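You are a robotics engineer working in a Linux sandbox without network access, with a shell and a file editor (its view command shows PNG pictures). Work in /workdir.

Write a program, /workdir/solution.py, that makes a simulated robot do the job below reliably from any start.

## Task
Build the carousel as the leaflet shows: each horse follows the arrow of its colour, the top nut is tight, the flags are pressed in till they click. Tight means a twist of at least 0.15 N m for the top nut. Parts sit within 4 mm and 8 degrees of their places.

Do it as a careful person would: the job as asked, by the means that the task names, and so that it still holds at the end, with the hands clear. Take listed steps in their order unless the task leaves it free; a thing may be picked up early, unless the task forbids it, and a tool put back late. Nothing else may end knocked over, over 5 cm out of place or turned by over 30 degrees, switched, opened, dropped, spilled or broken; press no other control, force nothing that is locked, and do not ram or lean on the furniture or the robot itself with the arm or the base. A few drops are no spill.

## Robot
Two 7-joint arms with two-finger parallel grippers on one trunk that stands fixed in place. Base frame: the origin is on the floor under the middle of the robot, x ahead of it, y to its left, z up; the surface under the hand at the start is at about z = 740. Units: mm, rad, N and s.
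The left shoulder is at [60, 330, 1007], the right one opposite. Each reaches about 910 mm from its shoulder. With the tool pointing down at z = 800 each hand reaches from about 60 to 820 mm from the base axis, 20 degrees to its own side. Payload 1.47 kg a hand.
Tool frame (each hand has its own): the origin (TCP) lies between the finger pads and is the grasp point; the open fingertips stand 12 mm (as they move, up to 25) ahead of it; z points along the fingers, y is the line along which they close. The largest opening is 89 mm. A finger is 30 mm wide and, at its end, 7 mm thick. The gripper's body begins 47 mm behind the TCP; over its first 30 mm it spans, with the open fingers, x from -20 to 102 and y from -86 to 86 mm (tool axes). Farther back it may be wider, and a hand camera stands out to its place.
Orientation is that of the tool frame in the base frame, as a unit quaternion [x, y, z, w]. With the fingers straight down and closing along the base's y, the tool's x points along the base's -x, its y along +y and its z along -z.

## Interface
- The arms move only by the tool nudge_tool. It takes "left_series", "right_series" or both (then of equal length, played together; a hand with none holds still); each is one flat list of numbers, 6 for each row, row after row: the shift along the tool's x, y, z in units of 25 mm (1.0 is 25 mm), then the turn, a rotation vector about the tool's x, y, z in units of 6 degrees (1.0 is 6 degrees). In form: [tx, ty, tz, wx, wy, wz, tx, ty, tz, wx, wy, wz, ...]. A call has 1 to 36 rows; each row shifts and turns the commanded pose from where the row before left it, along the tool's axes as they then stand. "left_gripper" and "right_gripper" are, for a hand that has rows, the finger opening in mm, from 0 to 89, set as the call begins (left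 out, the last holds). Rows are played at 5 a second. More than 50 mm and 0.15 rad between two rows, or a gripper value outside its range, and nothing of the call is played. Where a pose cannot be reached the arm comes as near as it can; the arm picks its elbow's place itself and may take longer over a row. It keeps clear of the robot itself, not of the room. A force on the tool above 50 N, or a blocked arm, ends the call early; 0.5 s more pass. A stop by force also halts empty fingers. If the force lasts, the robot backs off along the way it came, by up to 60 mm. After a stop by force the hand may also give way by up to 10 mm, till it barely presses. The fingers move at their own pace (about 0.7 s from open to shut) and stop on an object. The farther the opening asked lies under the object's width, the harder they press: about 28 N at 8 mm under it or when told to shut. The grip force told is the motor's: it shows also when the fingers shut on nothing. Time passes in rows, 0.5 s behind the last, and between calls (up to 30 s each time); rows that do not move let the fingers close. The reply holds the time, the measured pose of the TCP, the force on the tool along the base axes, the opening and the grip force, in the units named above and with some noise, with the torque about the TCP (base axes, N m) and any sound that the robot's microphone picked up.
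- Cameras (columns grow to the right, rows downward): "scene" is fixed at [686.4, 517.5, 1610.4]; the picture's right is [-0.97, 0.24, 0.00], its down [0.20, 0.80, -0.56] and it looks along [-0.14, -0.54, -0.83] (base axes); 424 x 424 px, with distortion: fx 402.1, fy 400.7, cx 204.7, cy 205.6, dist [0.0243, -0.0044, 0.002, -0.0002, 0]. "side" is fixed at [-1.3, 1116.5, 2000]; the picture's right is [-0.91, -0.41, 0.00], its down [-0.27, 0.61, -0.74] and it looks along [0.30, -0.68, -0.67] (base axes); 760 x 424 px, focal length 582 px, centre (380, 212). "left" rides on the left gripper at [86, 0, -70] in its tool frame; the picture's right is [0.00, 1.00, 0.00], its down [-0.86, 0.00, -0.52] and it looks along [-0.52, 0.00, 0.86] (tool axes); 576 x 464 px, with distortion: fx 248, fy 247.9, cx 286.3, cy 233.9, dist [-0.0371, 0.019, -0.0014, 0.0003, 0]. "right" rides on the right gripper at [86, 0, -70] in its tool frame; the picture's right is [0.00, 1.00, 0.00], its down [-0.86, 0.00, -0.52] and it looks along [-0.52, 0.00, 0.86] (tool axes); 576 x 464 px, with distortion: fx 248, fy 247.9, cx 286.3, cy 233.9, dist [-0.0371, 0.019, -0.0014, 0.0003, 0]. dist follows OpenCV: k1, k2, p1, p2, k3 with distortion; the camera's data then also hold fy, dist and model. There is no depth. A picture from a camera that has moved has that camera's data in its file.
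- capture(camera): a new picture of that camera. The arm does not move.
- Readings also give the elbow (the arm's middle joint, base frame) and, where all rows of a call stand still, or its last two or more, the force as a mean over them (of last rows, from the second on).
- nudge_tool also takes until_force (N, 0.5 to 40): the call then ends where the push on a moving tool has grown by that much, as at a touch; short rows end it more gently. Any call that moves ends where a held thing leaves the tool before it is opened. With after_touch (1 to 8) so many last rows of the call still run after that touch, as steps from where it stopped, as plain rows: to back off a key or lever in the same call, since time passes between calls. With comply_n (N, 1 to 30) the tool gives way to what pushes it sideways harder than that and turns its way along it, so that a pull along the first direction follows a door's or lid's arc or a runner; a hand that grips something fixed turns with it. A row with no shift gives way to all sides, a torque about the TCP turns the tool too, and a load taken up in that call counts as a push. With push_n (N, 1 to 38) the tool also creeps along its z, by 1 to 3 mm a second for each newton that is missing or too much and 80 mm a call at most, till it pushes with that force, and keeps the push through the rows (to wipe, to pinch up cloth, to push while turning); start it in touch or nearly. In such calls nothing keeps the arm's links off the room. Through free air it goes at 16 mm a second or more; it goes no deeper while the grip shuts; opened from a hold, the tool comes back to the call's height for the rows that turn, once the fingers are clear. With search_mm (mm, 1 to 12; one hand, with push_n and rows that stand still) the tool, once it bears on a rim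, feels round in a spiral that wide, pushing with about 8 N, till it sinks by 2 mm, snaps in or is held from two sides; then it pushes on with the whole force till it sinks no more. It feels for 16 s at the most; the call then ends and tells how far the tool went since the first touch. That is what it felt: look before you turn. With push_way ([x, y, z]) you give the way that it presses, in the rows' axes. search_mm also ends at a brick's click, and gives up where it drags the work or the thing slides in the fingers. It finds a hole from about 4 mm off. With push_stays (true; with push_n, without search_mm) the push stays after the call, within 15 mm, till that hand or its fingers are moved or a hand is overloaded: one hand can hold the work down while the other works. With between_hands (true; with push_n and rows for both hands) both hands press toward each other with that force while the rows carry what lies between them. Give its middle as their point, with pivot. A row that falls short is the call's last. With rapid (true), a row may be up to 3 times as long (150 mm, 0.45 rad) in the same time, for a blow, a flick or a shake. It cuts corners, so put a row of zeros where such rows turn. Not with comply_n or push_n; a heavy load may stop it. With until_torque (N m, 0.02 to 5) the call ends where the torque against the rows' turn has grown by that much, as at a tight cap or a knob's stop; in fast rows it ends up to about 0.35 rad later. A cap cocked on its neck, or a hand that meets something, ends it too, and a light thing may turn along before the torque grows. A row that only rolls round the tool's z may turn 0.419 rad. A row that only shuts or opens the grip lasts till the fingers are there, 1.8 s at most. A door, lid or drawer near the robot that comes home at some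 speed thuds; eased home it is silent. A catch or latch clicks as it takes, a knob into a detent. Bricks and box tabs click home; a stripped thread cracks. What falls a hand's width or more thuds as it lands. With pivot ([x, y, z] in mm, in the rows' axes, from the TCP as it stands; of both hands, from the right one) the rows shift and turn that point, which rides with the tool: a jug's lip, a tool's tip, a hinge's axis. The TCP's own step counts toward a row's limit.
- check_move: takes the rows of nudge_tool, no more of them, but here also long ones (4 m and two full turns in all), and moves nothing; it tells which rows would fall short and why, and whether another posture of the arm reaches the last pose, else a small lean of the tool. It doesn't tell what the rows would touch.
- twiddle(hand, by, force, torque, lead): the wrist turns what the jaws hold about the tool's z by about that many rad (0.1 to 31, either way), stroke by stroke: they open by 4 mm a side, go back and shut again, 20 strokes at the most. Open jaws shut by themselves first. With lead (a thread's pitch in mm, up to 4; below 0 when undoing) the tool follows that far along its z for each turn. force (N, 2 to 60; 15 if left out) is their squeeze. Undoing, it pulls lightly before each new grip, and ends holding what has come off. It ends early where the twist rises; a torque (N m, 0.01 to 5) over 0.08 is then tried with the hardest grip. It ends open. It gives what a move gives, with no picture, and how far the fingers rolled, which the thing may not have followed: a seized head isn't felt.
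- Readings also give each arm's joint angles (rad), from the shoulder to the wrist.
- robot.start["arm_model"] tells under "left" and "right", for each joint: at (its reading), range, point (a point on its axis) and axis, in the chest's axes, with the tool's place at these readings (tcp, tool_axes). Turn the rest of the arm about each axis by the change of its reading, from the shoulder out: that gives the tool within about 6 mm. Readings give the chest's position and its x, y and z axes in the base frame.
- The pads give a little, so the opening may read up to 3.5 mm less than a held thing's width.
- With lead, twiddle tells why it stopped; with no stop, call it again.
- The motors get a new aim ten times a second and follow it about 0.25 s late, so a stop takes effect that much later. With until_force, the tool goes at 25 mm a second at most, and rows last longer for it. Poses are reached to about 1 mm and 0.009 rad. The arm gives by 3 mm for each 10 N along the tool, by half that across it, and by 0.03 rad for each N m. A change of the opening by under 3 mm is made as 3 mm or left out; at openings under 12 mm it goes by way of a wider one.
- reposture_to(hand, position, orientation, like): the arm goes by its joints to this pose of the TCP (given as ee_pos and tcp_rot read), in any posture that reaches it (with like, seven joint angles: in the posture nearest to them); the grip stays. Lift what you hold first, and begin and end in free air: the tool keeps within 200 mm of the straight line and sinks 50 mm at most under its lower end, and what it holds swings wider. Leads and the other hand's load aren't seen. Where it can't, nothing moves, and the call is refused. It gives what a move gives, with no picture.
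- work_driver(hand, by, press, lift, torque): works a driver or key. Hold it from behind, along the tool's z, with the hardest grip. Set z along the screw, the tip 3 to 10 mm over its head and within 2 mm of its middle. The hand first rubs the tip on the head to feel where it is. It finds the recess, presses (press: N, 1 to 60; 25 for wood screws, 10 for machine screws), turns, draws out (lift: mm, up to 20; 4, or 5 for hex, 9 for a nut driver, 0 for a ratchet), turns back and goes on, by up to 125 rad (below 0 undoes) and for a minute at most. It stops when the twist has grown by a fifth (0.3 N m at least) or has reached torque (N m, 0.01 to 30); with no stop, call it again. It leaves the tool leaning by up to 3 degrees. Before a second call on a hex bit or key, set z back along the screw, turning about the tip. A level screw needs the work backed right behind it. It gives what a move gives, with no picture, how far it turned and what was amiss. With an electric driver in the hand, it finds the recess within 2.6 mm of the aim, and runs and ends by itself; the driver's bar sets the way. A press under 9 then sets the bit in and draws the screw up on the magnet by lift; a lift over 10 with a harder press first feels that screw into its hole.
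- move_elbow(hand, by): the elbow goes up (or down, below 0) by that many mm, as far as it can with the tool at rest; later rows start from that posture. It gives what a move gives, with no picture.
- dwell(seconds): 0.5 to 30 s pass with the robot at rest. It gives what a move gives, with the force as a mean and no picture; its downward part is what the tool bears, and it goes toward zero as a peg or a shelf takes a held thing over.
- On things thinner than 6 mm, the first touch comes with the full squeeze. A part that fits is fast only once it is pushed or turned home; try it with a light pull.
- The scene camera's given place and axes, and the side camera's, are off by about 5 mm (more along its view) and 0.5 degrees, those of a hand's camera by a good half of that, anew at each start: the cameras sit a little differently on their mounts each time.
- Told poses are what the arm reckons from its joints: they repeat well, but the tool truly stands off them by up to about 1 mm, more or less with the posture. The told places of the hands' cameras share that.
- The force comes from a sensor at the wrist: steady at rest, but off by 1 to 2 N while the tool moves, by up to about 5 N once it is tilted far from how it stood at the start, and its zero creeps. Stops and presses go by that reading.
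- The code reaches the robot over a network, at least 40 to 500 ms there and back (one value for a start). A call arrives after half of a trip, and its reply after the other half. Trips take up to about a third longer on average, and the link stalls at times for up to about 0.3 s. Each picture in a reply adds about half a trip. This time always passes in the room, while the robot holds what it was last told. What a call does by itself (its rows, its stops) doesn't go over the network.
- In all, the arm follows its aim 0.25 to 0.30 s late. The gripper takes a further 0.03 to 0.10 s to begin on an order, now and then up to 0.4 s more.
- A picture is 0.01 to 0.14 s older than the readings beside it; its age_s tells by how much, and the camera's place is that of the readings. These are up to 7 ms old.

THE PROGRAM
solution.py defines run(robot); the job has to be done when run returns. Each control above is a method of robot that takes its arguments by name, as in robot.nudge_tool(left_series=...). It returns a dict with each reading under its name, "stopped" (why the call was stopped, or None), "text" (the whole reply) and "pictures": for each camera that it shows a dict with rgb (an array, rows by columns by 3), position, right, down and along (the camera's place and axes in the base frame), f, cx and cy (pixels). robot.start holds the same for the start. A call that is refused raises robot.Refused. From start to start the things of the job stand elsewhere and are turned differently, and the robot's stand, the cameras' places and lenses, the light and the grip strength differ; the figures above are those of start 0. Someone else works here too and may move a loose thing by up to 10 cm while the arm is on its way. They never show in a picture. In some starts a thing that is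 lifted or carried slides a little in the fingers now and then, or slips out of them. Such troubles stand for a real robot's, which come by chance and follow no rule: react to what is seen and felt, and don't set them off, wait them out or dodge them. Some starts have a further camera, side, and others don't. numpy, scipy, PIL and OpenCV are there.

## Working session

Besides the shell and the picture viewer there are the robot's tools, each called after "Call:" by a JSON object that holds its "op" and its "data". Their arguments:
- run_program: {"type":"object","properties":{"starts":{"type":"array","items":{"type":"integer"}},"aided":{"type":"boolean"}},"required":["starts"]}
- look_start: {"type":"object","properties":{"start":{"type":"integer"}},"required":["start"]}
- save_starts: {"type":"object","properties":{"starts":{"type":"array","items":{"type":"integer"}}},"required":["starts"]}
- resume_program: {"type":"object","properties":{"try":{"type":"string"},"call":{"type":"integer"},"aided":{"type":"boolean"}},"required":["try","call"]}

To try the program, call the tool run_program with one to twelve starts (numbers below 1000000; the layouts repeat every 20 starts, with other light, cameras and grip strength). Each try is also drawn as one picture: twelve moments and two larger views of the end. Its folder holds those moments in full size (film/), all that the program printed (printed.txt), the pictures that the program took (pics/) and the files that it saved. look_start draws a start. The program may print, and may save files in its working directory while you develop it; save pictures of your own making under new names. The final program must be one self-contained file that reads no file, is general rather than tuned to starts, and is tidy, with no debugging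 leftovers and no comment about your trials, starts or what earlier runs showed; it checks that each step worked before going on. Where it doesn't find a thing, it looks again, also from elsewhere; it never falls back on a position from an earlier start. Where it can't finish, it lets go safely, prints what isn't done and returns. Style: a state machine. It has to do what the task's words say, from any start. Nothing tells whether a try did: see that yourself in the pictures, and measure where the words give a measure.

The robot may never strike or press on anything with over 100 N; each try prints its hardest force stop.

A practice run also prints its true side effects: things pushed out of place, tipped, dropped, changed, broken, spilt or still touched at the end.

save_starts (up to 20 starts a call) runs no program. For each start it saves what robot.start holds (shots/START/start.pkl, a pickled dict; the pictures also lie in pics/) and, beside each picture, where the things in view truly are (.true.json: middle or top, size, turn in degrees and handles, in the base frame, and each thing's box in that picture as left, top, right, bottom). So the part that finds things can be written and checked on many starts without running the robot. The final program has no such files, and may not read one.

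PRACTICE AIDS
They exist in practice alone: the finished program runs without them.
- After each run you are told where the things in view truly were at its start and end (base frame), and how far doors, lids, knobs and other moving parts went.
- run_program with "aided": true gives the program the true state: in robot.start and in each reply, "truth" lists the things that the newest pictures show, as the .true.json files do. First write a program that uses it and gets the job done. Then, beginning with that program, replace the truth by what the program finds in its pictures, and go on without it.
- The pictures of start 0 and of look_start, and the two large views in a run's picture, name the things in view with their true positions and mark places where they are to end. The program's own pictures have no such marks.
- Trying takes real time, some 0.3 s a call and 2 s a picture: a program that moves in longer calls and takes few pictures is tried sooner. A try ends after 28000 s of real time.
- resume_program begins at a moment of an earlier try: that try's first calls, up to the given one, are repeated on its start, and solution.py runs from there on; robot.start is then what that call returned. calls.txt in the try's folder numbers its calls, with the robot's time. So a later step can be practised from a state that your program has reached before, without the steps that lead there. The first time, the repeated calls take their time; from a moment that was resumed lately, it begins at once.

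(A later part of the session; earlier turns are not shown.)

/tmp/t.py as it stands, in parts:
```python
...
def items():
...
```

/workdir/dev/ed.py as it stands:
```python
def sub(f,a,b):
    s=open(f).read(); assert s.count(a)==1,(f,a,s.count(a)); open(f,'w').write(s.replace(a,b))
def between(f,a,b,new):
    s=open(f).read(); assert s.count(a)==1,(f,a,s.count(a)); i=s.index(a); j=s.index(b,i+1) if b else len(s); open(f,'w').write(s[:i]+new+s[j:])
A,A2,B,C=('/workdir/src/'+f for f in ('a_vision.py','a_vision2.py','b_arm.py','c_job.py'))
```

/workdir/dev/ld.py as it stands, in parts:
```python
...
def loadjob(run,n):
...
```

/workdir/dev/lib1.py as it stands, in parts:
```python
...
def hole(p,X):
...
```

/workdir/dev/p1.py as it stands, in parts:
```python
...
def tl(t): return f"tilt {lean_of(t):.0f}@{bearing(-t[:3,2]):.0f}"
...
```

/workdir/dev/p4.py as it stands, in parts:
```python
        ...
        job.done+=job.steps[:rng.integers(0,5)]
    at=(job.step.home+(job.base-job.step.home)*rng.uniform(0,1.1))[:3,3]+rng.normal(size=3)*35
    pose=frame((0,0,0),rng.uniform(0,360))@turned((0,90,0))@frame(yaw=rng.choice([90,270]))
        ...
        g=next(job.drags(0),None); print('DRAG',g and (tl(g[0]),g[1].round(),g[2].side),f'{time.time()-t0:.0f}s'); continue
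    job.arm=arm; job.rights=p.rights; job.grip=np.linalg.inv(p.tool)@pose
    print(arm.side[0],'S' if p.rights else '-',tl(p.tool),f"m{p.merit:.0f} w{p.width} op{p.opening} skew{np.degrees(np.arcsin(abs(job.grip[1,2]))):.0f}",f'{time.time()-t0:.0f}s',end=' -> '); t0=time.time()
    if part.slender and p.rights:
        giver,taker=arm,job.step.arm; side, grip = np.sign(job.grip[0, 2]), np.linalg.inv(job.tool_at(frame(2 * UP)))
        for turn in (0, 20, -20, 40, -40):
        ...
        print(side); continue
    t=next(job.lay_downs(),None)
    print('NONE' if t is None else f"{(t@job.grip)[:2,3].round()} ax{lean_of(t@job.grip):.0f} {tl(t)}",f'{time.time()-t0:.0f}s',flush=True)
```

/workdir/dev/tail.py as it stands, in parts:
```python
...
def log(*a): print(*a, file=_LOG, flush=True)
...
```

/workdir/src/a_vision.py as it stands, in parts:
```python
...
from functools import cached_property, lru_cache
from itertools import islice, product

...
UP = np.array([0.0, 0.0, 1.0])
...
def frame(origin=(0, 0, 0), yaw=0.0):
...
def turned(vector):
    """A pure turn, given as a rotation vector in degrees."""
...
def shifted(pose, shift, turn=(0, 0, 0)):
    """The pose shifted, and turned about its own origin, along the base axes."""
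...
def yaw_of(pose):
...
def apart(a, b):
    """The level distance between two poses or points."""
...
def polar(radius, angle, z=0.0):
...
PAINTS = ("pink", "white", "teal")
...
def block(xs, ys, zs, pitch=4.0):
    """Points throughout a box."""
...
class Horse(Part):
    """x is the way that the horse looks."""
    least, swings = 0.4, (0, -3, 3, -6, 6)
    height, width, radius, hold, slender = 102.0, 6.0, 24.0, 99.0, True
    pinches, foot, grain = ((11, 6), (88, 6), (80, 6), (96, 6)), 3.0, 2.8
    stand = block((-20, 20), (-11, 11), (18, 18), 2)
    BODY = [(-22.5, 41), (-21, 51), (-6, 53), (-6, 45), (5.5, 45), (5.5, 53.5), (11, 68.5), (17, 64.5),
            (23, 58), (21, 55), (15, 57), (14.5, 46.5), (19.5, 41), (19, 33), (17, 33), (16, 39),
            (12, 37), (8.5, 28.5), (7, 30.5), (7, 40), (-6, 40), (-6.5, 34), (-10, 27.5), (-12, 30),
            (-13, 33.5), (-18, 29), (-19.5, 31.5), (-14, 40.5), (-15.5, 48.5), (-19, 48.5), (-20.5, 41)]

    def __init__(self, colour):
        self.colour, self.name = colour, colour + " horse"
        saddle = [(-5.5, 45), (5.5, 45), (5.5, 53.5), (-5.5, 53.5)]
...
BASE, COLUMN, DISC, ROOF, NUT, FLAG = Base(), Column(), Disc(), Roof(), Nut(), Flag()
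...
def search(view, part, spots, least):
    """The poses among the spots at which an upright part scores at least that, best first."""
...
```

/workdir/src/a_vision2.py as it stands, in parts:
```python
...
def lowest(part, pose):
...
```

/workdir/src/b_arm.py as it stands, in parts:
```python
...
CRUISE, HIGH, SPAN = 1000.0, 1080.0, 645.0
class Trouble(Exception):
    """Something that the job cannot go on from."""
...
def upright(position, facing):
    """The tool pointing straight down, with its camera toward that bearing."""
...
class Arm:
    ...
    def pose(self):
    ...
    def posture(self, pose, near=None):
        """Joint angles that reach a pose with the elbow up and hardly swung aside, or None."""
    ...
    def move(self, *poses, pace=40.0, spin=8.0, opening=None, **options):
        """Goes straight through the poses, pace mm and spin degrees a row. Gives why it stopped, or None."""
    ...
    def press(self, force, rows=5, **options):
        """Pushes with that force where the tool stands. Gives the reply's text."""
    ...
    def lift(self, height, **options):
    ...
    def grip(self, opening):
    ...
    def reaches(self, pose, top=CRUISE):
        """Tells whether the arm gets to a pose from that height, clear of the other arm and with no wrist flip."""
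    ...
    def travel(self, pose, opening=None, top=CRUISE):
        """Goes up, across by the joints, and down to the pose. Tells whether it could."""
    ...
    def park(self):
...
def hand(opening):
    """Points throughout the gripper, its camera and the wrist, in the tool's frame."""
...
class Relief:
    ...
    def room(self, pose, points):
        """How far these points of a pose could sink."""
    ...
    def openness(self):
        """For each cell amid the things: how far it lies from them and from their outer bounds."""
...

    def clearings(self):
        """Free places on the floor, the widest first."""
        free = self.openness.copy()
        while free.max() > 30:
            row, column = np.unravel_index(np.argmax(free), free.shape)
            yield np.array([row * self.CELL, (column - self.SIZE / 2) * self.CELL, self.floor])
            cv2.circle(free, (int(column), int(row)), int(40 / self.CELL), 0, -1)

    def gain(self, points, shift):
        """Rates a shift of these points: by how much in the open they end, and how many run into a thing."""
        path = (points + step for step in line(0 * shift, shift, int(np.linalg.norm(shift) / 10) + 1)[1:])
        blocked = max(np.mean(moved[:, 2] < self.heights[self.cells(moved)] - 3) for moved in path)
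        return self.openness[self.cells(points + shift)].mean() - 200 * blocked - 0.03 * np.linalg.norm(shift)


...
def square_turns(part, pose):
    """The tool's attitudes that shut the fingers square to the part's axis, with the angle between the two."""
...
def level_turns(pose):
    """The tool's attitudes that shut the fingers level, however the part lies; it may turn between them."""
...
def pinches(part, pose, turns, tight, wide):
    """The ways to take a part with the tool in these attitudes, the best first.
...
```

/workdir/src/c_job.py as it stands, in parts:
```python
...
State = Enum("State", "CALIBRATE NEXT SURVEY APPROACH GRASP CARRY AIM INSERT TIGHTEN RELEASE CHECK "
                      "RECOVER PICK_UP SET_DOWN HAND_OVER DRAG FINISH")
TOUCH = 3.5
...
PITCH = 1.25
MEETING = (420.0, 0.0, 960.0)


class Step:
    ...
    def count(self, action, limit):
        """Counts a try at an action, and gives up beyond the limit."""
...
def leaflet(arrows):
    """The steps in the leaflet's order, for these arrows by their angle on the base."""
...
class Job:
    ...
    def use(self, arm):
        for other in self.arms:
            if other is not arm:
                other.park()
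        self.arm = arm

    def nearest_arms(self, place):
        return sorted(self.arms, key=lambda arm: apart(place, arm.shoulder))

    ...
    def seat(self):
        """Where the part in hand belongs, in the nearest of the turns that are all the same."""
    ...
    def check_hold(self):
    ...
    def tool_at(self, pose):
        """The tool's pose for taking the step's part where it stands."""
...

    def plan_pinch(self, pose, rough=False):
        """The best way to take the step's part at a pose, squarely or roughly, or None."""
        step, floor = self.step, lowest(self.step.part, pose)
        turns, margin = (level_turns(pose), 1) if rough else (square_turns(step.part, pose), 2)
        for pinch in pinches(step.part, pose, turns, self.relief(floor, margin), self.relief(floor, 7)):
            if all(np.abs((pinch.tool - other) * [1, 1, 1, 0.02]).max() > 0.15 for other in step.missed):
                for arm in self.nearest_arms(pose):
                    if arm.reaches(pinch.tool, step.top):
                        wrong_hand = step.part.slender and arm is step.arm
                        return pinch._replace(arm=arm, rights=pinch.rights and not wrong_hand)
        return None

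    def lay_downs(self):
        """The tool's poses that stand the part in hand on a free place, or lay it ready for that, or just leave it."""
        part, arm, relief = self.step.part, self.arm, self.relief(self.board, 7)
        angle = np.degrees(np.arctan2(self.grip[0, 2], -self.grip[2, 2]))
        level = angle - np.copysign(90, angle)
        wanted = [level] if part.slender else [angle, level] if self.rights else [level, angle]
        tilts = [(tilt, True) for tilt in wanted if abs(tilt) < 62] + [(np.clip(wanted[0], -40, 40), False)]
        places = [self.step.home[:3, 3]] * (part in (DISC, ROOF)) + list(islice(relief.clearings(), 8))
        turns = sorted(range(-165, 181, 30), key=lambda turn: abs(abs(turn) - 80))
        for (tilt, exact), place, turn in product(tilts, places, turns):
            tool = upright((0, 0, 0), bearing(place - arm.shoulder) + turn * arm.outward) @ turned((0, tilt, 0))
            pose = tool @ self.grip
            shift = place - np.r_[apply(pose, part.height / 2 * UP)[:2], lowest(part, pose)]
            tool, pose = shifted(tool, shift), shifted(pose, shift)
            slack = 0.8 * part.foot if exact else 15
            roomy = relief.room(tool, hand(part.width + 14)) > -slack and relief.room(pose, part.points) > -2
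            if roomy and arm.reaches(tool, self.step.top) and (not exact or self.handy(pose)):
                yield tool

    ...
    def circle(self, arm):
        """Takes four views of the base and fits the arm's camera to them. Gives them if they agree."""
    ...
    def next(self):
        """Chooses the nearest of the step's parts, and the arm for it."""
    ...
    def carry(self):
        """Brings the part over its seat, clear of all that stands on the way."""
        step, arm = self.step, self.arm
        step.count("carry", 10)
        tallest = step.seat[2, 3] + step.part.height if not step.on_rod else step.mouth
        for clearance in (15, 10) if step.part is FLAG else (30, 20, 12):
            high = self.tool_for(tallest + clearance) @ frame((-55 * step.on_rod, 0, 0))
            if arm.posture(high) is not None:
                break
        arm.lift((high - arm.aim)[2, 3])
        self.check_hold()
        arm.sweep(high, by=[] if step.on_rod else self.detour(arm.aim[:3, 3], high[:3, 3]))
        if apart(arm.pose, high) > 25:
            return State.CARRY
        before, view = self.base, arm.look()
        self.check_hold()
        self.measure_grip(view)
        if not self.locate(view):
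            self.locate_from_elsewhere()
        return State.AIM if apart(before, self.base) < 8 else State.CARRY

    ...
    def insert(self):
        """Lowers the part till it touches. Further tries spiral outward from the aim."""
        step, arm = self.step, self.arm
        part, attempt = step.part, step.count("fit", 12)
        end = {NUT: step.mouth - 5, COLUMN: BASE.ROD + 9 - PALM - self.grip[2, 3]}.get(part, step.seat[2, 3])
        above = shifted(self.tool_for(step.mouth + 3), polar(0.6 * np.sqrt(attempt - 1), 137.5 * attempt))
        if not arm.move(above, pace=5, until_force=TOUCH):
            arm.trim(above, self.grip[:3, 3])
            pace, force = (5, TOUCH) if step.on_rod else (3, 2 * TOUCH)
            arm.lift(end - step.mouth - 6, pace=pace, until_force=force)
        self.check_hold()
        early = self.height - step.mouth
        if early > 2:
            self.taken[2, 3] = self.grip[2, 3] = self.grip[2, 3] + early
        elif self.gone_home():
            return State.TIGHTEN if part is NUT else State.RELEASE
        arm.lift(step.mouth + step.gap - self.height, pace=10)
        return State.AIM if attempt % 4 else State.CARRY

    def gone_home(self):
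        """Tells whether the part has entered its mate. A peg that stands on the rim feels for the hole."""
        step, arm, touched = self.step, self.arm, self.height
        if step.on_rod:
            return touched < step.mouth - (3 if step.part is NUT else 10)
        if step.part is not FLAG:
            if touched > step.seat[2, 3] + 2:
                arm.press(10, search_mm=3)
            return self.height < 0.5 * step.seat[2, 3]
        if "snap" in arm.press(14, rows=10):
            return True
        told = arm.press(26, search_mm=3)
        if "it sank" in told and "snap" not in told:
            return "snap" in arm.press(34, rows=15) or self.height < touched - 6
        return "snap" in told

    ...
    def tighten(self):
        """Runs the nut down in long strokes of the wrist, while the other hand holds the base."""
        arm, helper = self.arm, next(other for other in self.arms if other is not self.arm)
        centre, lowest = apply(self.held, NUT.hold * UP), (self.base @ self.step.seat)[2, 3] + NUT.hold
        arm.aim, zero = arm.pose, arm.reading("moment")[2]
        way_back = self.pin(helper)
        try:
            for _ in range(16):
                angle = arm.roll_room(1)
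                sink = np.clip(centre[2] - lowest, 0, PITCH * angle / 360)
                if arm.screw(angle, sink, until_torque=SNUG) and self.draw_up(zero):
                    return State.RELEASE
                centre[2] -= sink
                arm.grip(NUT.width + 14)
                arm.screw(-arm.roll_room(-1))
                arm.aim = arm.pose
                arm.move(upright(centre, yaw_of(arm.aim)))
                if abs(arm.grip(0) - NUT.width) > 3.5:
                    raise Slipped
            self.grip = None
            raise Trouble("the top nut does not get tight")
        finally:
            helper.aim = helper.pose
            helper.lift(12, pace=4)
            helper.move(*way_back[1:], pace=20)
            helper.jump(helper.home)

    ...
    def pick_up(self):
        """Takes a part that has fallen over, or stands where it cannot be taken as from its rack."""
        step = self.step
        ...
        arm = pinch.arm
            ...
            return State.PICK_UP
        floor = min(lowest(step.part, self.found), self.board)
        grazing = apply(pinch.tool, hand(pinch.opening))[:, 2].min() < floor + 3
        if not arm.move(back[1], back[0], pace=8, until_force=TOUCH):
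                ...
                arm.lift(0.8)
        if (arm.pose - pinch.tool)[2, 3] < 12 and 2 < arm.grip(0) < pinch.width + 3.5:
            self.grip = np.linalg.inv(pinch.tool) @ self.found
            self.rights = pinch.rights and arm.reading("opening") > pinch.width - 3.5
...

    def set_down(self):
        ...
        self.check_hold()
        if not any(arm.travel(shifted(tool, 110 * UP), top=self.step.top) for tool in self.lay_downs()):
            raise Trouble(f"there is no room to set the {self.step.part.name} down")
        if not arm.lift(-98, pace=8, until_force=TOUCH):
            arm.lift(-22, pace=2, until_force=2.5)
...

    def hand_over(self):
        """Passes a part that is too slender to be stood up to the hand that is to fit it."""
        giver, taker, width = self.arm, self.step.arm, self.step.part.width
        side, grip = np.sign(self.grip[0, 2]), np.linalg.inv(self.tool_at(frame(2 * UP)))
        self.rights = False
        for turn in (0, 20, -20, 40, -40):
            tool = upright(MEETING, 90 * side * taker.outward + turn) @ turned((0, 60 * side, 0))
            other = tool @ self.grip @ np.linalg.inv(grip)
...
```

```bash
cd /workdir && cat > dev/ins.py <<'E'
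import re,glob,sys
import numpy as np
for d in sorted(sum((glob.glob(f'/workdir/runs/{int(r):03d}_start*') for r in sys.argv[1:]),[])):
    L=open(d+'/log.txt').read().split('\n== ')
    out={}
    for i,b in enumerate(L):
        m=re.match(r'INSERT after #\d+ (column|canopy disc|roof|top nut)',b)
        if m:
            calls=[l for l in b.split('\n') if l.startswith('#')]
            t=[l for l in calls if 'until_force' in l][-1]
            p=re.search(r'\[([-\d., ]+)\] b',t).group(1)
            out.setdefault(m.group(1),[]).append((np.array(eval(p)),L[i+1][:4]))
    print(d[-8:],end=' ')
    for k,l in out.items():
        if len(l)>1:
            print(k[:6],' '.join(f"({p[0]-l[-1][0][0]:.1f},{p[1]-l[-1][0][1]:.1f},{p[2]:.0f})" for p,s in l),end=' | ')
    print()
E
python3 dev/ins.py 29 32
```

```text
start100 
start101 roof (0.0,-1.1,935) (0.0,0.0,921) | 
start102 
start103 
start104 
start105 
start106 
start107 
start108 
start109 
start110 canopy (0.8,0.0,953) (1.6,0.0,953) (2.9,1.3,954) (0.0,0.0,890) | top nu (1.8,-0.6,947) (0.9,-1.0,947) (1.7,0.4,947) (0.0,0.0,942) | 
start111 
start112 
start113 canopy (0.0,0.6,951) (0.0,0.0,889) | 
start114 
start115 canopy (0.6,-0.4,953) (0.0,0.0,891) | top nu (1.6,-1.6,949) (2.2,-1.8,950) (1.6,-0.1,949) (0.0,0.0,944) | 
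start116 top nu (-0.6,-1.7,948) (-0.2,-1.6,948) (0.0,0.0,942) | 
start117 roof (-0.1,0.8,934) (0.0,0.0,918) | 
start118 
start119 
```

```bash
cd /workdir && cat > dev/e33.py <<'E'
exec(open('/workdir/dev/ed.py').read())
sub(A,"block((-20, 20), (-11, 11), (18, 18), 2)","block((-20, 20), (-11, 11), (15, 15), 2)")
between(B,"    def clearings(self):","    def gain(",'''    def clearings(self, near):
        """Free places on the floor, the widest and nearest first."""
        free, found = self.openness.copy(), []
        while free.max() > 30:
            row, column = np.unravel_index(np.argmax(free), free.shape)
            place = np.array([row * self.CELL, (column - self.SIZE / 2) * self.CELL, self.floor])
            found.append((0.1 * apart(place, near) - min(free.max(), 60), place))
            cv2.circle(free, (int(column), int(row)), int(40 / self.CELL), 0, -1)
        return [place for _, place in sorted(found, key=lambda item: item[0])]

''')
sub(C,'''    def nearest_arms(self, place):''','''    def other(self, arm):
        return self.arms[1 - self.arms.index(arm)]

    def nearest_arms(self, place):''')
sub(C,'''        for other in self.arms:
            if other is not arm:
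                other.park()
        self.arm = arm
''','''        self.other(arm).park()
        self.arm = arm
''')
sub(C,"next(other for other in self.arms if other is not self.arm)","self.other(self.arm)")
between(C,"    def plan_pinch(","    def lay_downs(",'''    def can_fit(self, arm):
        """Tells whether an arm could bring the step's part down onto its seat."""
        tool = self.tool_at(self.base @ self.step.seat)
        over = shifted(tool, (self.step.part.height + 20) * UP)
        return arm is self.step.arm or (arm.reaches(tool) and arm.posture(over) is not None)

    def plan_pinch(self, pose, rough=False):
        """The best way to take the step's part at a pose, squarely or roughly, or None."""
        step, floor = self.step, lowest(self.step.part, pose)
        turns, margin = (level_turns(pose), 1) if rough else (square_turns(step.part, pose), 2)
        for pinch in pinches(step.part, pose, turns, self.relief(floor, margin), self.relief(floor, 7)):
            if all(np.abs((pinch.tool - other) * [1, 1, 1, 0.02]).max() > 0.15 for other in step.missed):
                arms = [arm for arm in self.nearest_arms(pose) if arm.reaches(pinch.tool, step.top)]
                apt = [arm for arm in arms if not step.part.slender or self.can_fit(self.other(arm))]
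                if arms:
                    return pinch._replace(arm=(apt or arms)[0], rights=pinch.rights and bool(apt))
        return None

    def meetings(self, grip):
        """The tool's poses for offering the part in hand to that grip of the other hand, low over a free place."""
        giver, taker, relief = self.arm, self.other(self.arm), self.relief(self.board, 15)
        side = np.sign(self.grip[0, 2])
        places = self.relief(self.board, 7).clearings(self.base)[:8] + [np.array([420, 0, self.board])]
        for place, height, turn in product(places, (150, 210), (0, 20, -20, 40, -40)):
            tool = upright(place + height * UP, 90 * side * taker.outward + turn) @ turned((0, 60 * side, 0))
            other = tool @ self.grip @ np.linalg.inv(grip)
            roomy = min(relief.room(pose, hand(26)) for pose in (tool, other)) > 20
            if roomy and giver.reaches(tool) and taker.reaches(other):
                yield tool

''')
sub(C,"list(islice(relief.clearings(), 8))","relief.clearings(arm.aim)[:10]")
sub(A,"import islice, product","import product")
sub(C,"MEETING = (420.0, 0.0, 960.0)\n","")
between(C,"        floor = min(lowest(step.part, self.found), self.board)\n","        if (arm.pose - pinch.tool)[2, 3] < 12",'''        grazing = self.relief(lowest(step.part, self.found)).room(pinch.tool, hand(pinch.opening)) < 3
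        reached = pinch.tool
        if not arm.move(back[1], back[0], pace=8, until_force=TOUCH):
            if arm.move(shifted(pinch.tool, -12 * grazing * pinch.way), pace=2, until_force=2.5):
                arm.lift(0.8)
            else:
                reached = arm.pose
''')
sub(C,"self.grip = np.linalg.inv(pinch.tool) @ self.found","self.grip = np.linalg.inv(reached) @ self.found")
sub(C,'''        if not any(arm.travel(shifted(tool, 110 * UP), top=self.step.top) for tool in self.lay_downs()):
            raise Trouble(f"there is no room to set the {self.step.part.name} down")
''','''        for tool in self.lay_downs():
            hang = max(pose[2, 3] - lowest(self.step.part, pose @ self.grip) for pose in (arm.aim, tool))
            if arm.travel(shifted(tool, 110 * UP), top=min(CRUISE + max(hang - 30, 0), self.step.top)):
                break
        else:
            raise Trouble(f"there is no room to set the {self.step.part.name} down")
''')
between(C,"    def hand_over(self):","        self.check_hold()\n        other = giver.pose",'''    def hand_over(self):
        """Passes a part that is too slender to be stood up to the other hand, which then fits it."""
        giver, taker, width = self.arm, self.other(self.arm), self.step.part.width
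        grip, self.rights = np.linalg.inv(self.tool_at(frame(2 * UP))), False
        if not any(giver.travel(tool) for tool in self.meetings(grip)):
            return State.SET_DOWN
''')
sub(C,'''        if step.on_rod:
            return touched <''','''        if step.part is ROOF and step.seat[2, 3] + 6 < touched < step.mouth - 10:
            arm.press(10, search_mm=2)
        if step.on_rod:
            return touched <''')
sub(C,'''"""Tells whether the part has entered its mate. A peg that stands on the rim feels for the hole."""''','''"""Tells whether the part has entered its mate. Where it stands on a rim, it feels for the hole."""''')
sub(C,'step.count("fit", 12)','step.count("fit", 16)')
sub(C,"polar(0.6 * np.sqrt(attempt - 1)","polar(0.75 * np.sqrt(attempt - 1)")
E
python3 dev/e33.py && python3 - <<'E'
s=open('/workdir/dev/p4.py').read()
i=s.index("        giver,taker=arm,job.step.arm"); j=s.index("    t=next(job.lay_downs()")
s=s[:i]+"""        t=next(job.meetings(np.linalg.inv(job.tool_at(frame(2 * UP)))),None)
        print('MEET','NONE' if t is None else f"{t[:3,3].round()} {tl(t)} cam{yaw_of(t):.0f}",f'{time.time()-t0:.0f}s',flush=True); continue
"""+s[j:]
s=s.replace("    at=(job.step.home","    job.step.seat=job.steps[rng.integers(0,min(6,len(job.steps)))].seat if part is FLAG else leaflet({a:(PAINTS[a//60%3],1) for a in range(0,360,60)})[1+rng.integers(6)].seat if part.slender else job.step.seat\n    at=(job.step.home")
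s=s.replace("    job.arm=arm;","    job.arm=arm; arm.aim=p.tool;")
open('/workdir/dev/p4.py','w').write(s)
E
(timeout 500 python3 dev/p4.py horse 14 1 > /tmp/h.txt 2>&1 &) ; timeout 500 python3 dev/p4.py flag 14 1; sleep 5; cat /tmp/h.txt
```

```text
[603. 152.] r133 @30 l - tilt 15@118 m10 w12 op26 skew0 2s -> [ 519. -128.] ax90 tilt 15@-118 4s
[498. -55.] r125 @63 r - tilt 30@-80 m14 w12 op26 skew0 2s -> [ 545. -125.] ax90 tilt 30@-50 2s
[698.  32.] r101 @33 l - tilt 45@70 m9 w12 op26 skew29 14s -> [ 534. -129.] ax90 tilt 45@-179 6s
[624. 110.] r94 @-87 l - tilt 45@70 m-0 w44 op58 skew83 13s -> [ 533. -130.] ax90 tilt 45@-178 3s
[550. -57.] r91 @75 r - tilt 60@-120 m3 w38 op52 skew72 15s -> [ 554. -109.] ax90 tilt 60@-80 3s
[643. 110.] r100 @43 l - tilt 60@90 m7 w12 op26 skew16 13s -> [ 577. -133.] ax90 tilt 60@-178 9s
[608. 150.] r130 @40 l - tilt 15@125 m14 w12 op26 skew0 2s -> [ 519. -128.] ax90 tilt 15@-118 3s
[624. 238.] r219 @-45 l - tilt 0@-180 m11 w12 op26 skew0 2s -> [ 612. -120.] ax90 tilt 0@-175 5s
[683. 117.] r129 @-11 l S tilt 0@-0 m35 w12 op26 skew0 2s -> MEET [ 530. -108.  899.] tilt 60@110 cam110 1s
[626. 103.] r88 @-58 DRAG None 17s
[637.  94.] r83 @73 DRAG None 16s
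[511. 126.] r137 @38 r - tilt 15@168 m14 w12 op26 skew0 2s -> [515. -91.] ax90 tilt 15@-50 8s
[622. 137.] r120 @-33 l - tilt 15@46 m14 w12 op26 skew0 1s -> [ 612. -120.] ax90 tilt 15@-175 8s
[678. 116.] r125 @-51 l - tilt 0@-180 m11 w12 op26 skew1 12s -> [ 573. -135.] ax90 tilt 0@35 2s
[622. 159.] r142 @1 l S tilt 0@-9 m30 w6 op13 skew0 4s -> MEET [500. -66. 900.] tilt 60@90 cam-90 2s
[484.  93.] r135 @-64 l S tilt 0@173 m35 w6 op20 skew0 4s -> MEET [498. -68. 899.] tilt 60@90 cam90 2s
[507. 109.] r127 @52 l S tilt 0@-82 m31 w6 op20 skew0 4s -> MEET [500. -64. 901.] tilt 60@90 cam-90 2s
[612. 123.] r104 @72 l - tilt 0@-180 m10 w6 op13 skew0 3s -> [535. 138.] ax90 tilt 0@-133 4s
[515.  97.] r113 @63 l S tilt 0@110 m35 w6 op20 skew0 4s -> MEET [500. -66. 900.] tilt 60@90 cam-90 2s
[510. 135.] r145 @-33 l S tilt 0@-176 m35 w6 op20 skew0 4s -> MEET [498. -68. 900.] tilt 60@90 cam-90 1s
[540. 160.] r152 @25 l - tilt 0@90 m11 w6 op20 skew0 5s -> [513. 154.] ax90 tilt 0@-102 4s
[523. 123.] r127 @-13 l - tilt 0@90 m1 w38 op52 skew0 4s -> [468.  66.] ax90 tilt 0@48 5s
[472. 101.] r150 @48 l S tilt 0@105 m35 w6 op20 skew0 3s -> MEET [500. -66. 900.] tilt 60@90 cam90 1s
[510. 116.] r130 @46 r S tilt 0@-91 m31 w6 op20 skew0 4s -> MEET [500. -66. 900.] tilt 60@-90 cam90 2s
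[454.  51.] r147 @-29 l S tilt 0@-131 m35 w6 op20 skew0 5s -> MEET [498. -68. 899.] tilt 60@90 cam-90 2s
[530. 188.] r182 @-21 l - tilt 0@1 m15 w6 op20 skew0 5s -> [513. 154.] ax90 tilt 0@-102 4s
[607. 231.] r212 @-6 l - tilt 0@-0 m14 w6 op20 skew0 4s -> [551. 120.] ax90 tilt 0@-162 15s
[485. 123.] r153 @33 l S tilt 0@-100 m35 w6 op20 skew0 4s -> MEET [500. -66. 900.] tilt 60@90 cam-90 2s
```

```bash
cd /workdir && cat > dev/sl.py <<'E'
import re,glob,sys
for d in sorted(glob.glob('/workdir/runs/0*_start*')):
    try: L=open(d+'/log.txt').read().split('\n')
    except: continue
    if any('INJECT' in l for l in L): continue
    st=''
    for i,l in enumerate(L):
        if l.startswith('== '): 
            if l.startswith('== RECOVER') and re.match('== (CARRY|AIM|HAND|SET_|INSERT)',st):
                last=[x for x in L[:i] if x.startswith('#') and 'PIC' not in x][-1]
                if 'op 0.0' in last or 'left the tool' in last:
                    nxt=[x for x in L[i:i+40] if '> refine' in x][:1]
                    print(d[14:],st[3:8],re.sub(r'.*#\d+ ','',st)[:14],re.search(r'\[([-\d., ]+)\] b',last).group(1),nxt and nxt[0][10:55])
            st=l
E
python3 dev/sl.py
```

```text
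018_start7 CARRY white horse 12 578.4, 282.6, 984.2 []
018_start9 CARRY pink horse 13 582.8, 98.1, 985.9 []
029_start101 CARRY pink horse 13 555.3, 116.5, 984.1  0.85 [534. 128. 754.] ax89@-125 y-35 4s
029_start101 CARRY flag 4 659.5, 128.6, 960.8  0.91 [677. 210. 754.] ax84@-85 y-175 6s
030_start107 CARRY flag 2 586.5, 104.5, 963.0  0.78 [612. 149. 753.] ax86@-148 y-58 TRUE [5
032_start109 CARRY teal horse 11 491.4, 237.6, 983.6  0.82 [490. 248. 767.] ax91@10 y-80 4s
032_start109 SET_D teal horse 11 476.7, -185.3, 981.6 []
032_start110 CARRY flag 2 658.0, 303.0, 829.9  0.88 [658. 309. 752.] ax5@-125 y-89 6s
032_start111 CARRY canopy disc 9 664.4, -185.2, 975.7  0.95 [ 665. -184.  758.] ax1@110 y95 4s
032_start116 CARRY canopy disc 9 664.1, -185.4, 838.3  0.93 [ 664. -185.  757.] ax1@-113 y-122 5s
032_start118 CARRY teal horse 14 592.5, 128.6, 983.2  0.84 [568. 154. 769.] ax100@-164 y-72 4s
032_start118 CARRY teal horse 14 520.8, 10.7, 986.0  0.73 [496.  24. 748.] ax1@-91 y121 5s
032_start118 CARRY flag 3 658.2, 260.8, 831.5  0.88 [659. 266. 753.] ax0@-103 y-117 7s
032_start118 CARRY flag 1 618.6, 239.0, 961.2  0.96 [536. 283. 751.] ax63@40 y-56 4s
```

```bash
cd /workdir && cat > dev/cf.py <<'E'
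exec(open('/workdir/dev/ld.py').read())
job=loadjob('32_108',30); L=job.steps[:]
print(job.base[:3,3],yaw_of(job.base))
for i,s in enumerate(L):
    if s.part.slender:
        job.steps=L[i:]; s.arm=None
        t=job.tool_at(job.base@s.seat)
        print(s.part.name,t[:3,3],[(a.side,round(apart(t,a.shoulder)),job.can_fit(a),a.reaches(t),[a.posture(shifted(t,(s.part.height+c)*UP)) is not None for c in (30,20,12)]) for a in job.arms])
E
python3 dev/cf.py; cat dev/x8.py | tail -12
```

```text
[598.   20.4 768.2] -0.4411829878957686
white horse [571.1 -25.3 852.2] [('right', 595, True, np.True_, [True, True, True]), ('left', 622, True, np.True_, [True, True, True])]
teal horse [624.1 -25.7 852.2] [('right', 641, True, np.True_, [True, True, True]), ('left', 667, True, np.True_, [True, True, True])]
pink horse [651.   20.  852.2] [('right', 687, True, np.True_, [False, True, True]), ('left', 667, True, np.True_, [True, True, True])]
white horse [624.8  66.1 852.2] [('right', 690, False, np.True_, [False, False, True]), ('left', 623, True, np.True_, [True, True, True])]
teal horse [571.8  66.5 852.2] [('right', 647, True, np.True_, [True, True, True]), ('left', 576, True, np.True_, [True, True, True])]
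pink horse [545.   20.8 852.2] [('right', 599, True, np.True_, [True, True, True]), ('left', 575, True, np.True_, [True, True, True])]
flag [565.5 -41.8 902.2] [('right', 582, True, np.True_, [True, True, True]), ('left', 627, True, np.True_, [True, True, True])]
flag [629.5 -42.3 902.2] [('right', 638, True, np.True_, [True, True, True]), ('left', 680, True, np.True_, [True, True, True])]
flag [661.9  12.9 902.2] [('right', 693, False, np.True_, [False, False, True]), ('left', 680, True, np.True_, [True, True, True])]
flag [630.3  68.6 902.2] [('right', 696, False, np.True_, [False, False, False]), ('left', 627, True, np.True_, [True, True, True])]
flag [566.3  69.1 902.2] [('right', 645, True, np.True_, [True, True, True]), ('left', 570, True, np.True_, [True, True, True])]
flag [533.9  13.9 902.2] [('right', 586, True, np.True_, [True, True, True]), ('left', 570, True, np.True_, [True, True, True])]
        finally: Arm.move = move
    Job.carry = carry2
def skipping(job):
    """On Trouble: let go, drop the step and go on."""
    for name in ("pick_up", "set_down", "hand_over", "drag", "recover", "survey", "grasp", "carry", "insert"):
        def g(self, f=getattr(Job, name)):
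            try: return f(self)
            except Trouble as t:
                log("  > TROUBLE", t); print("TROUBLE", t); self.let_go(); self.grip = None; self.steps.pop(0); return State.NEXT
        setattr(Job, name, g)
def PATCH(job):
    inject(job, lambda j: j.step.part is FLAG); skipping(job)
```

```bash
cd /workdir && grep -h "MOVED" runs/0*/log.txt | awk '{print $2,$3}' | sort | uniq -c | sort -rn | head; for d in runs/029_start1* runs/032_start1*; do python3 - $d <<'E'
import sys,re,numpy as np
d=sys.argv[1]; out=[]; st=''
L=open(d+'/log.txt').read().split('\n')
for i,l in enumerate(L):
    if l.startswith('== '): st=l
    m=re.match(r'\s+(locate|climb|fit) ([a-z ]+?) [\d.]+ .*?\[([-\d. ]+)\].* d \[([-\d. ]+)\]',l)
    if m and 'CALIB' not in st:
        dd=np.array(m.group(4).split(),float)
        if np.hypot(*dd[:2])>6 and m.group(1)!='fit': out.append(f"{st[3:8]} {m.group(1)} {m.group(2)} {dd[:2].round()}")
print(d[-8:],out[:5])
E
done
```

```text
     68 flag peg
     35 white horse
     25 teal horse
     18 carousel leaflet
     17 pink horse
     13 striped roof
     12 top nut
     11 striped column
     10 canopy disc
      1 yellow baby
start100 []
start101 ['CHECK climb roof [  1. -10.]', 'CHECK climb roof [-4. -6.]']
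start102 []
start103 []
start104 ['CHECK locate canopy disc [-6. -4.]']
start105 []
start106 []
start107 ['CHECK locate canopy disc [-5. -3.]', 'CHECK locate canopy disc [-2. 11.]']
start108 []
start109 []
start110 ['CHECK locate canopy disc [-3. -6.]']
start111 []
start112 []
start113 []
start114 []
start115 []
start116 []
start117 ['CHECK climb roof [ 0. -9.]', 'CHECK climb roof [-5. -5.]', 'CHECK climb roof [-6.  1.]']
start118 []
start119 []
```

```bash
cd /workdir && for d in runs/029_start1* runs/032_start1*; do python3 - $d <<'E'
import sys,re,numpy as np
d=sys.argv[1]; out=[]
B=open(d+'/log.txt').read().split('\n== ')
H=np.array([(578,-305),(488,-290),(663,-185),(503,-165)]+[(x,y) for x in (483,568) for y in (175,255,335)]+[(658,y) for y in range(133,344,42)])
base=[]
for b in B:
    if b.startswith('GRASP'):
        m=re.search(r'fit ([a-z ]+?) \d+ \[([-\d. ]+)\]',b)
        if m:
            p=np.array(m.group(2).split(),float); e=np.linalg.norm(H-p[:2],axis=1).min()
            if e>4: out.append(f"{m.group(1)} {p.round()}")
    for m in re.finditer(r'locate [a-z ]+? \d+ \(.*?\) \[([-\d. ]+)\]',b): base.append(np.array(m.group(1).split(),float)[:2])
print(d[-8:],np.round(base[0]),np.round(base[-1]),out[:5])
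E
done; cat runs/032_start110/printed.txt | head -20
```

```text
start100 [597.  20.] [606.  28.] ['flag [659. 141. 753.]', 'flag [659. 183. 753.]', 'flag [659. 225. 753.]', 'flag [659. 267. 753.]', 'flag [658. 309. 753.]']
start101 [597.  21.] [596.  27.] ['roof [597.  20. 880.]', 'flag [658. 142. 754.]', 'flag [657. 184. 754.]', 'flag [658. 226. 754.]', 'flag [658. 268. 754.]']
start102 [599.  18.] [607.  15.] ['flag [659. 139. 754.]', 'flag [659. 181. 754.]', 'flag [659. 223. 754.]', 'flag [659. 266. 754.]', 'flag [659. 308. 754.]']
start103 [601.  20.] [601.  17.] ['flag [659. 140. 754.]', 'flag [659. 182. 754.]', 'flag [659. 224. 754.]', 'flag [659. 266. 754.]', 'flag [659. 308. 754.]']
start104 [598.  20.] [598.  17.] ['flag [659. 141. 752.]', 'flag [659. 182. 752.]', 'flag [659. 224. 752.]', 'flag [659. 266. 752.]', 'flag [660. 308. 752.]']
start105 [599.  19.] [600.  20.] ['flag [658. 142. 753.]', 'flag [658. 184. 753.]', 'flag [659. 226. 753.]', 'flag [659. 268. 753.]', 'flag [659. 310. 753.]']
start106 [599.  20.] [600.  22.] ['flag [658. 141. 752.]', 'flag [658. 183. 752.]', 'flag [658. 225. 752.]', 'flag [658. 267. 752.]', 'flag [659. 309. 752.]']
start107 [598.  19.] [594.  26.] ['flag [658. 141. 753.]', 'flag [658. 183. 753.]', 'flag [658. 225. 753.]', 'flag [658. 267. 753.]', 'flag [658. 310. 753.]']
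start108 [599.  20.] [598.  16.] ['flag [657. 142. 752.]', 'flag [657. 184. 752.]', 'flag [657. 226. 752.]', 'flag [657. 268. 752.]', 'flag [657. 310. 752.]']
start109 [598.  19.] [598.  20.] []
start110 [601.  19.] [599.  14.] ['flag [658. 141. 752.]', 'flag [658. 183. 752.]', 'flag [658. 224. 752.]', 'flag [658. 266. 752.]', 'flag [658. 309. 752.]']
start111 [599.  19.] [594.  18.] ['flag [658. 141. 753.]', 'flag [659. 183. 753.]', 'flag [658. 225. 753.]', 'flag [658. 267. 753.]', 'flag [659. 309. 753.]']
start112 [597.  21.] [599.  17.] ['flag [657. 141. 753.]', 'flag [657. 184. 753.]', 'flag [657. 226. 753.]', 'flag [657. 268. 753.]', 'flag [657. 310. 753.]']
start113 [598.  20.] [601.  19.] ['flag [658. 142. 751.]', 'flag [658. 184. 751.]', 'flag [658. 226. 751.]', 'flag [658. 268. 751.]', 'flag [658. 310. 751.]']
start114 [598.  19.] [597.  14.] ['flag [656. 140. 754.]', 'flag [657. 183. 754.]', 'flag [657. 225. 754.]', 'flag [657. 267. 754.]', 'flag [657. 309. 754.]']
start115 [598.  20.] [603.  19.] ['flag [657. 142. 754.]', 'flag [657. 184. 754.]', 'flag [657. 226. 754.]', 'flag [657. 268. 754.]', 'flag [657. 310. 754.]']
start116 [597.  20.] [593.  17.] ['flag [658. 142. 754.]', 'flag [658. 184. 754.]', 'flag [658. 226. 754.]', 'flag [658. 268. 754.]', 'flag [658. 310. 754.]']
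start117 [599.  20.] [596.  16.] ['roof [597.  18. 879.]', 'flag [658. 141. 753.]', 'flag [658. 183. 753.]', 'flag [658. 226. 753.]', 'flag [658. 268. 753.]']
start118 [600.  20.] [598.  12.] ['teal horse [496.  23. 749.]', 'flag [658. 141. 753.]', 'flag [659. 183. 753.]', 'flag [659. 225. 753.]', 'flag [659. 267. 753.]']
start119 [600.  19.] [602.  14.] ['flag [657. 140. 753.]', 'flag [658. 140. 753.]', 'flag [657. 182. 753.]', 'flag [658. 224. 753.]', 'flag [658. 266. 753.]']
The carousel is built.
calls 501 real 2529 sim 1073.1
```

```bash
cd /workdir && python3 dev/mk.py --stop "job.steps and job.step.part is DISC" --extra dev/x9.py
```

```text
2069 lines
```

Call:
{"op": "run_program", "data": {"starts": [100,102,103,104], "aided": true}}

```text
start 100: the program ran to its end; ended at 1455 s after 532 calls; force stops 0; side effects: none; picture: runs/033_start100/film.png
truly, at the start (base frame, mm): striped column middle [578.0, -305.0, 793.0], turned -90.0 degrees; pink horse middle [483.0, 335.0, 800.0], turned -90.0 degrees; white horse middle [568.0, 255.0, 800.0], turned -90.0 degrees; teal horse middle [483.0, 255.0, 800.0], turned -90.0 degrees; pink horse middle [483.0, 175.0, 800.0], turned -90.0 degrees; white horse middle [568.0, 335.0, 800.0], turned -90.0 degrees; teal horse middle [568.0, 175.0, 800.0], turned -90.0 degrees; canopy disc middle [663.0, -185.0, 772.0], turned -90.0 degrees; striped roof middle [503.0, -165.0, 770.0], turned -90.0 degrees; top nut middle [488.0, -290.0, 766.0], turned 90.0 degrees; flag peg middle [658.0, 343.0, 774.0], turned -90.0 degrees; flag peg middle [658.0, 301.0, 774.0], turned -90.0 degrees; flag peg middle [658.0, 259.0, 774.0], turned -90.0 degrees; flag peg middle [658.0, 217.0, 774.0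], turned -90.0 degrees; flag peg middle [658.0, 175.0, 774.0], turned -90.0 degrees; flag peg middle [658.0, 133.0, 774.0], turned -90.0 degrees
truly, at the end (base frame, mm): striped column middle [594.0, 18.0, 812.0], turned -87.0 degrees; pink horse middle [541.0, 15.0, 804.0], turned -87.0 degrees; white horse middle [570.0, -30.0, 804.0], turned -27.0 degrees; teal horse middle [566.0, 62.0, 804.0], turned -148.0 degrees; pink horse middle [648.0, 19.0, 804.0], turned 91.0 degrees; white horse middle [619.0, 64.0, 804.0], turned 152.0 degrees; teal horse middle [623.0, -28.0, 804.0], turned 33.0 degrees; canopy disc middle [663.0, -185.0, 772.0], turned -90.0 degrees; striped roof middle [503.0, -165.0, 770.0], turned -90.0 degrees; top nut middle [488.0, -290.0, 766.0], turned 90.0 degrees; flag peg middle [658.0, 343.0, 774.0], turned -90.0 degrees; flag peg middle [658.0, 301.0, 774.0], turned -90.0 degrees; flag peg middle [658.0, 259.0, 774.0], turned -90.0 degrees; flag peg middle [658.0, 217.0, 774.0], turned -90.0 degrees; flag peg middle [658.0, 175.0, 774.0], turned -90.0 degrees; flag peg middle [658.0, 133.0, 774.0], turned -90.0 degrees
dev stop
calls 532 real 2525 sim 1454.2

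start 102: the program ran to its end; ended at 1225 s after 477 calls; force stops 0; side effects: none; picture: runs/033_start102/film.png
truly, at the start (base frame, mm): striped column middle [578.0, -305.0, 793.0], turned -90.0 degrees; pink horse middle [483.0, 335.0, 800.0], turned -90.0 degrees; white horse middle [568.0, 255.0, 800.0], turned -90.0 degrees; teal horse middle [483.0, 255.0, 800.0], turned -90.0 degrees; pink horse middle [483.0, 175.0, 800.0], turned -90.0 degrees; white horse middle [568.0, 335.0, 800.0], turned -90.0 degrees; teal horse middle [568.0, 175.0, 800.0], turned -90.0 degrees; canopy disc middle [663.0, -185.0, 772.0], turned -90.0 degrees; striped roof middle [503.0, -165.0, 770.0], turned -90.0 degrees; top nut middle [488.0, -290.0, 766.0], turned 90.0 degrees; flag peg middle [658.0, 343.0, 774.0], turned -90.0 degrees; flag peg middle [658.0, 301.0, 774.0], turned -90.0 degrees; flag peg middle [658.0, 259.0, 774.0], turned -90.0 degrees; flag peg middle [658.0, 217.0, 774.0], turned -90.0 degrees; flag peg middle [658.0, 175.0, 774.0], turned -90.0 degrees; flag peg middle [658.0, 133.0, 774.0], turned -90.0 degrees
truly, at the end (base frame, mm): striped column middle [596.0, 17.0, 812.0], turned -89.0 degrees; pink horse middle [542.0, 17.0, 804.0], turned -90.0 degrees; white horse middle [569.0, -30.0, 804.0], turned -30.0 degrees; teal horse middle [569.0, 62.0, 804.0], turned -150.0 degrees; pink horse middle [648.0, 17.0, 804.0], turned 90.0 degrees; white horse middle [622.0, 63.0, 804.0], turned 150.0 degrees; teal horse middle [622.0, -29.0, 804.0], turned 30.0 degrees; canopy disc middle [663.0, -185.0, 772.0], turned -90.0 degrees; striped roof middle [503.0, -165.0, 770.0], turned -90.0 degrees; top nut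 middle [488.0, -290.0, 766.0], turned 90.0 degrees; flag peg middle [658.0, 343.0, 774.0], turned -90.0 degrees; flag peg middle [658.0, 301.0, 774.0], turned -90.0 degrees; flag peg middle [658.0, 259.0, 774.0], turned -90.0 degrees; flag peg middle [658.0, 217.0, 774.0], turned -90.0 degrees; flag peg middle [658.0, 175.0, 774.0], turned -90.0 degrees; flag peg middle [658.0, 133.0, 774.0], turned -90.0 degrees
dev stop
calls 476 real 2031 sim 1224.7

start 103: the program ran to its end; ended at 1581 s after 591 calls; force stops 0; side effects: none; picture: runs/033_start103/film.png
truly, at the start (base frame, mm): striped column middle [578.0, -305.0, 793.0], turned -90.0 degrees; pink horse middle [483.0, 335.0, 800.0], turned -90.0 degrees; white horse middle [568.0, 255.0, 800.0], turned -90.0 degrees; teal horse middle [483.0, 255.0, 800.0], turned -90.0 degrees; pink horse middle [483.0, 175.0, 800.0], turned -90.0 degrees; white horse middle [568.0, 335.0, 800.0], turned -90.0 degrees; teal horse middle [568.0, 175.0, 800.0], turned -90.0 degrees; canopy disc middle [663.0, -185.0, 772.0], turned -90.0 degrees; striped roof middle [503.0, -165.0, 770.0], turned -90.0 degrees; top nut middle [488.0, -290.0, 766.0], turned 90.0 degrees; flag peg middle [658.0, 343.0, 774.0], turned -90.0 degrees; flag peg middle [658.0, 301.0, 774.0], turned -90.0 degrees; flag peg middle [658.0, 259.0, 774.0], turned -90.0 degrees; flag peg middle [658.0, 217.0, 774.0], turned -90.0 degrees; flag peg middle [658.0, 175.0, 774.0], turned -90.0 degrees; flag peg middle [658.0, 133.0, 774.0], turned -90.0 degrees
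truly, at the end (base frame, mm): striped column middle [599.0, 13.0, 812.0], turned -90.0 degrees; pink horse middle [547.0, 14.0, 804.0], turned -91.0 degrees; white horse middle [573.0, -32.0, 804.0], turned -30.0 degrees; teal horse middle [573.0, 60.0, 804.0], turned -150.0 degrees; pink horse middle [652.0, 14.0, 804.0], turned 90.0 degrees; white horse middle [626.0, 60.0, 804.0], turned 150.0 degrees; teal horse middle [626.0, -32.0, 804.0], turned 30.0 degrees; canopy disc middle [664.0, -184.0, 772.0], turned -90.0 degrees; striped roof middle [504.0, -164.0, 770.0], turned -90.0 degrees; top nut middle [489.0, -288.0, 766.0], turned 90.0 degrees; flag peg middle [662.0, 344.0, 774.0], turned -90.0 degrees; flag peg middle [662.0, 302.0, 774.0], turned -90.0 degrees; flag peg middle [661.0, 260.0, 774.0], turned -90.0 degrees; flag peg middle [661.0, 218.0, 774.0], turned -90.0 degrees; flag peg middle [661.0, 176.0, 774.0], turned -90.0 degrees; flag peg middle [661.0, 134.0, 774.0], turned -90.0 degrees
dev stop
calls 591 real 2859 sim 1580.7

start 104: the program ran to its end; ended at 1190 s after 456 calls; force stops 0; side effects: none; picture: runs/033_start104/film.png
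truly, at the start (base frame, mm): striped column middle [578.0, -305.0, 793.0], turned -90.0 degrees; pink horse middle [483.0, 335.0, 800.0], turned -90.0 degrees; white horse middle [568.0, 255.0, 800.0], turned -90.0 degrees; teal horse middle [483.0, 255.0, 800.0], turned -90.0 degrees; pink horse middle [483.0, 175.0, 800.0], turned -90.0 degrees; white horse middle [568.0, 335.0, 800.0], turned -90.0 degrees; teal horse middle [568.0, 175.0, 800.0], turned -90.0 degrees; canopy disc middle [663.0, -185.0, 772.0], turned -90.0 degrees; striped roof middle [503.0, -165.0, 770.0], turned -90.0 degrees; top nut middle [488.0, -290.0, 766.0], turned 90.0 degrees; flag peg middle [658.0, 343.0, 774.0], turned -90.0 degrees; flag peg middle [658.0, 301.0, 774.0], turned -90.0 degrees; flag peg middle [658.0, 259.0, 774.0], turned -90.0 degrees; flag peg middle [658.0, 217.0, 774.0], turned -90.0 degrees; flag peg middle [658.0, 175.0, 774.0], turned -90.0 degrees; flag peg middle [658.0, 133.0, 774.0], turned -90.0 degrees
truly, at the end (base frame, mm): striped column middle [599.0, 21.0, 812.0], turned -89.0 degrees; pink horse middle [545.0, 21.0, 804.0], turned -90.0 degrees; white horse middle [572.0, -24.0, 804.0], turned -30.0 degrees; teal horse middle [571.0, 68.0, 804.0], turned -150.0 degrees; pink horse middle [651.0, 22.0, 804.0], turned 90.0 degrees; white horse middle [624.0, 68.0, 804.0], turned 150.0 degrees; teal horse middle [625.0, -24.0, 804.0], turned 30.0 degrees; canopy disc middle [663.0, -185.0, 772.0], turned -90.0 degrees; striped roof middle [503.0, -165.0, 770.0], turned -90.0 degrees; top nut middle [488.0, -290.0, 766.0], turned 90.0 degrees; flag peg middle [658.0, 343.0, 774.0], turned -90.0 degrees; flag peg middle [658.0, 301.0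, 774.0], turned -90.0 degrees; flag peg middle [658.0, 259.0, 774.0], turned -90.0 degrees; flag peg middle [658.0, 217.0, 774.0], turned -90.0 degrees; flag peg middle [658.0, 175.0, 774.0], turned -90.0 degrees; flag peg middle [658.0, 133.0, 774.0], turned -90.0 degrees
dev stop
calls 456 real 2045 sim 1188.8
```

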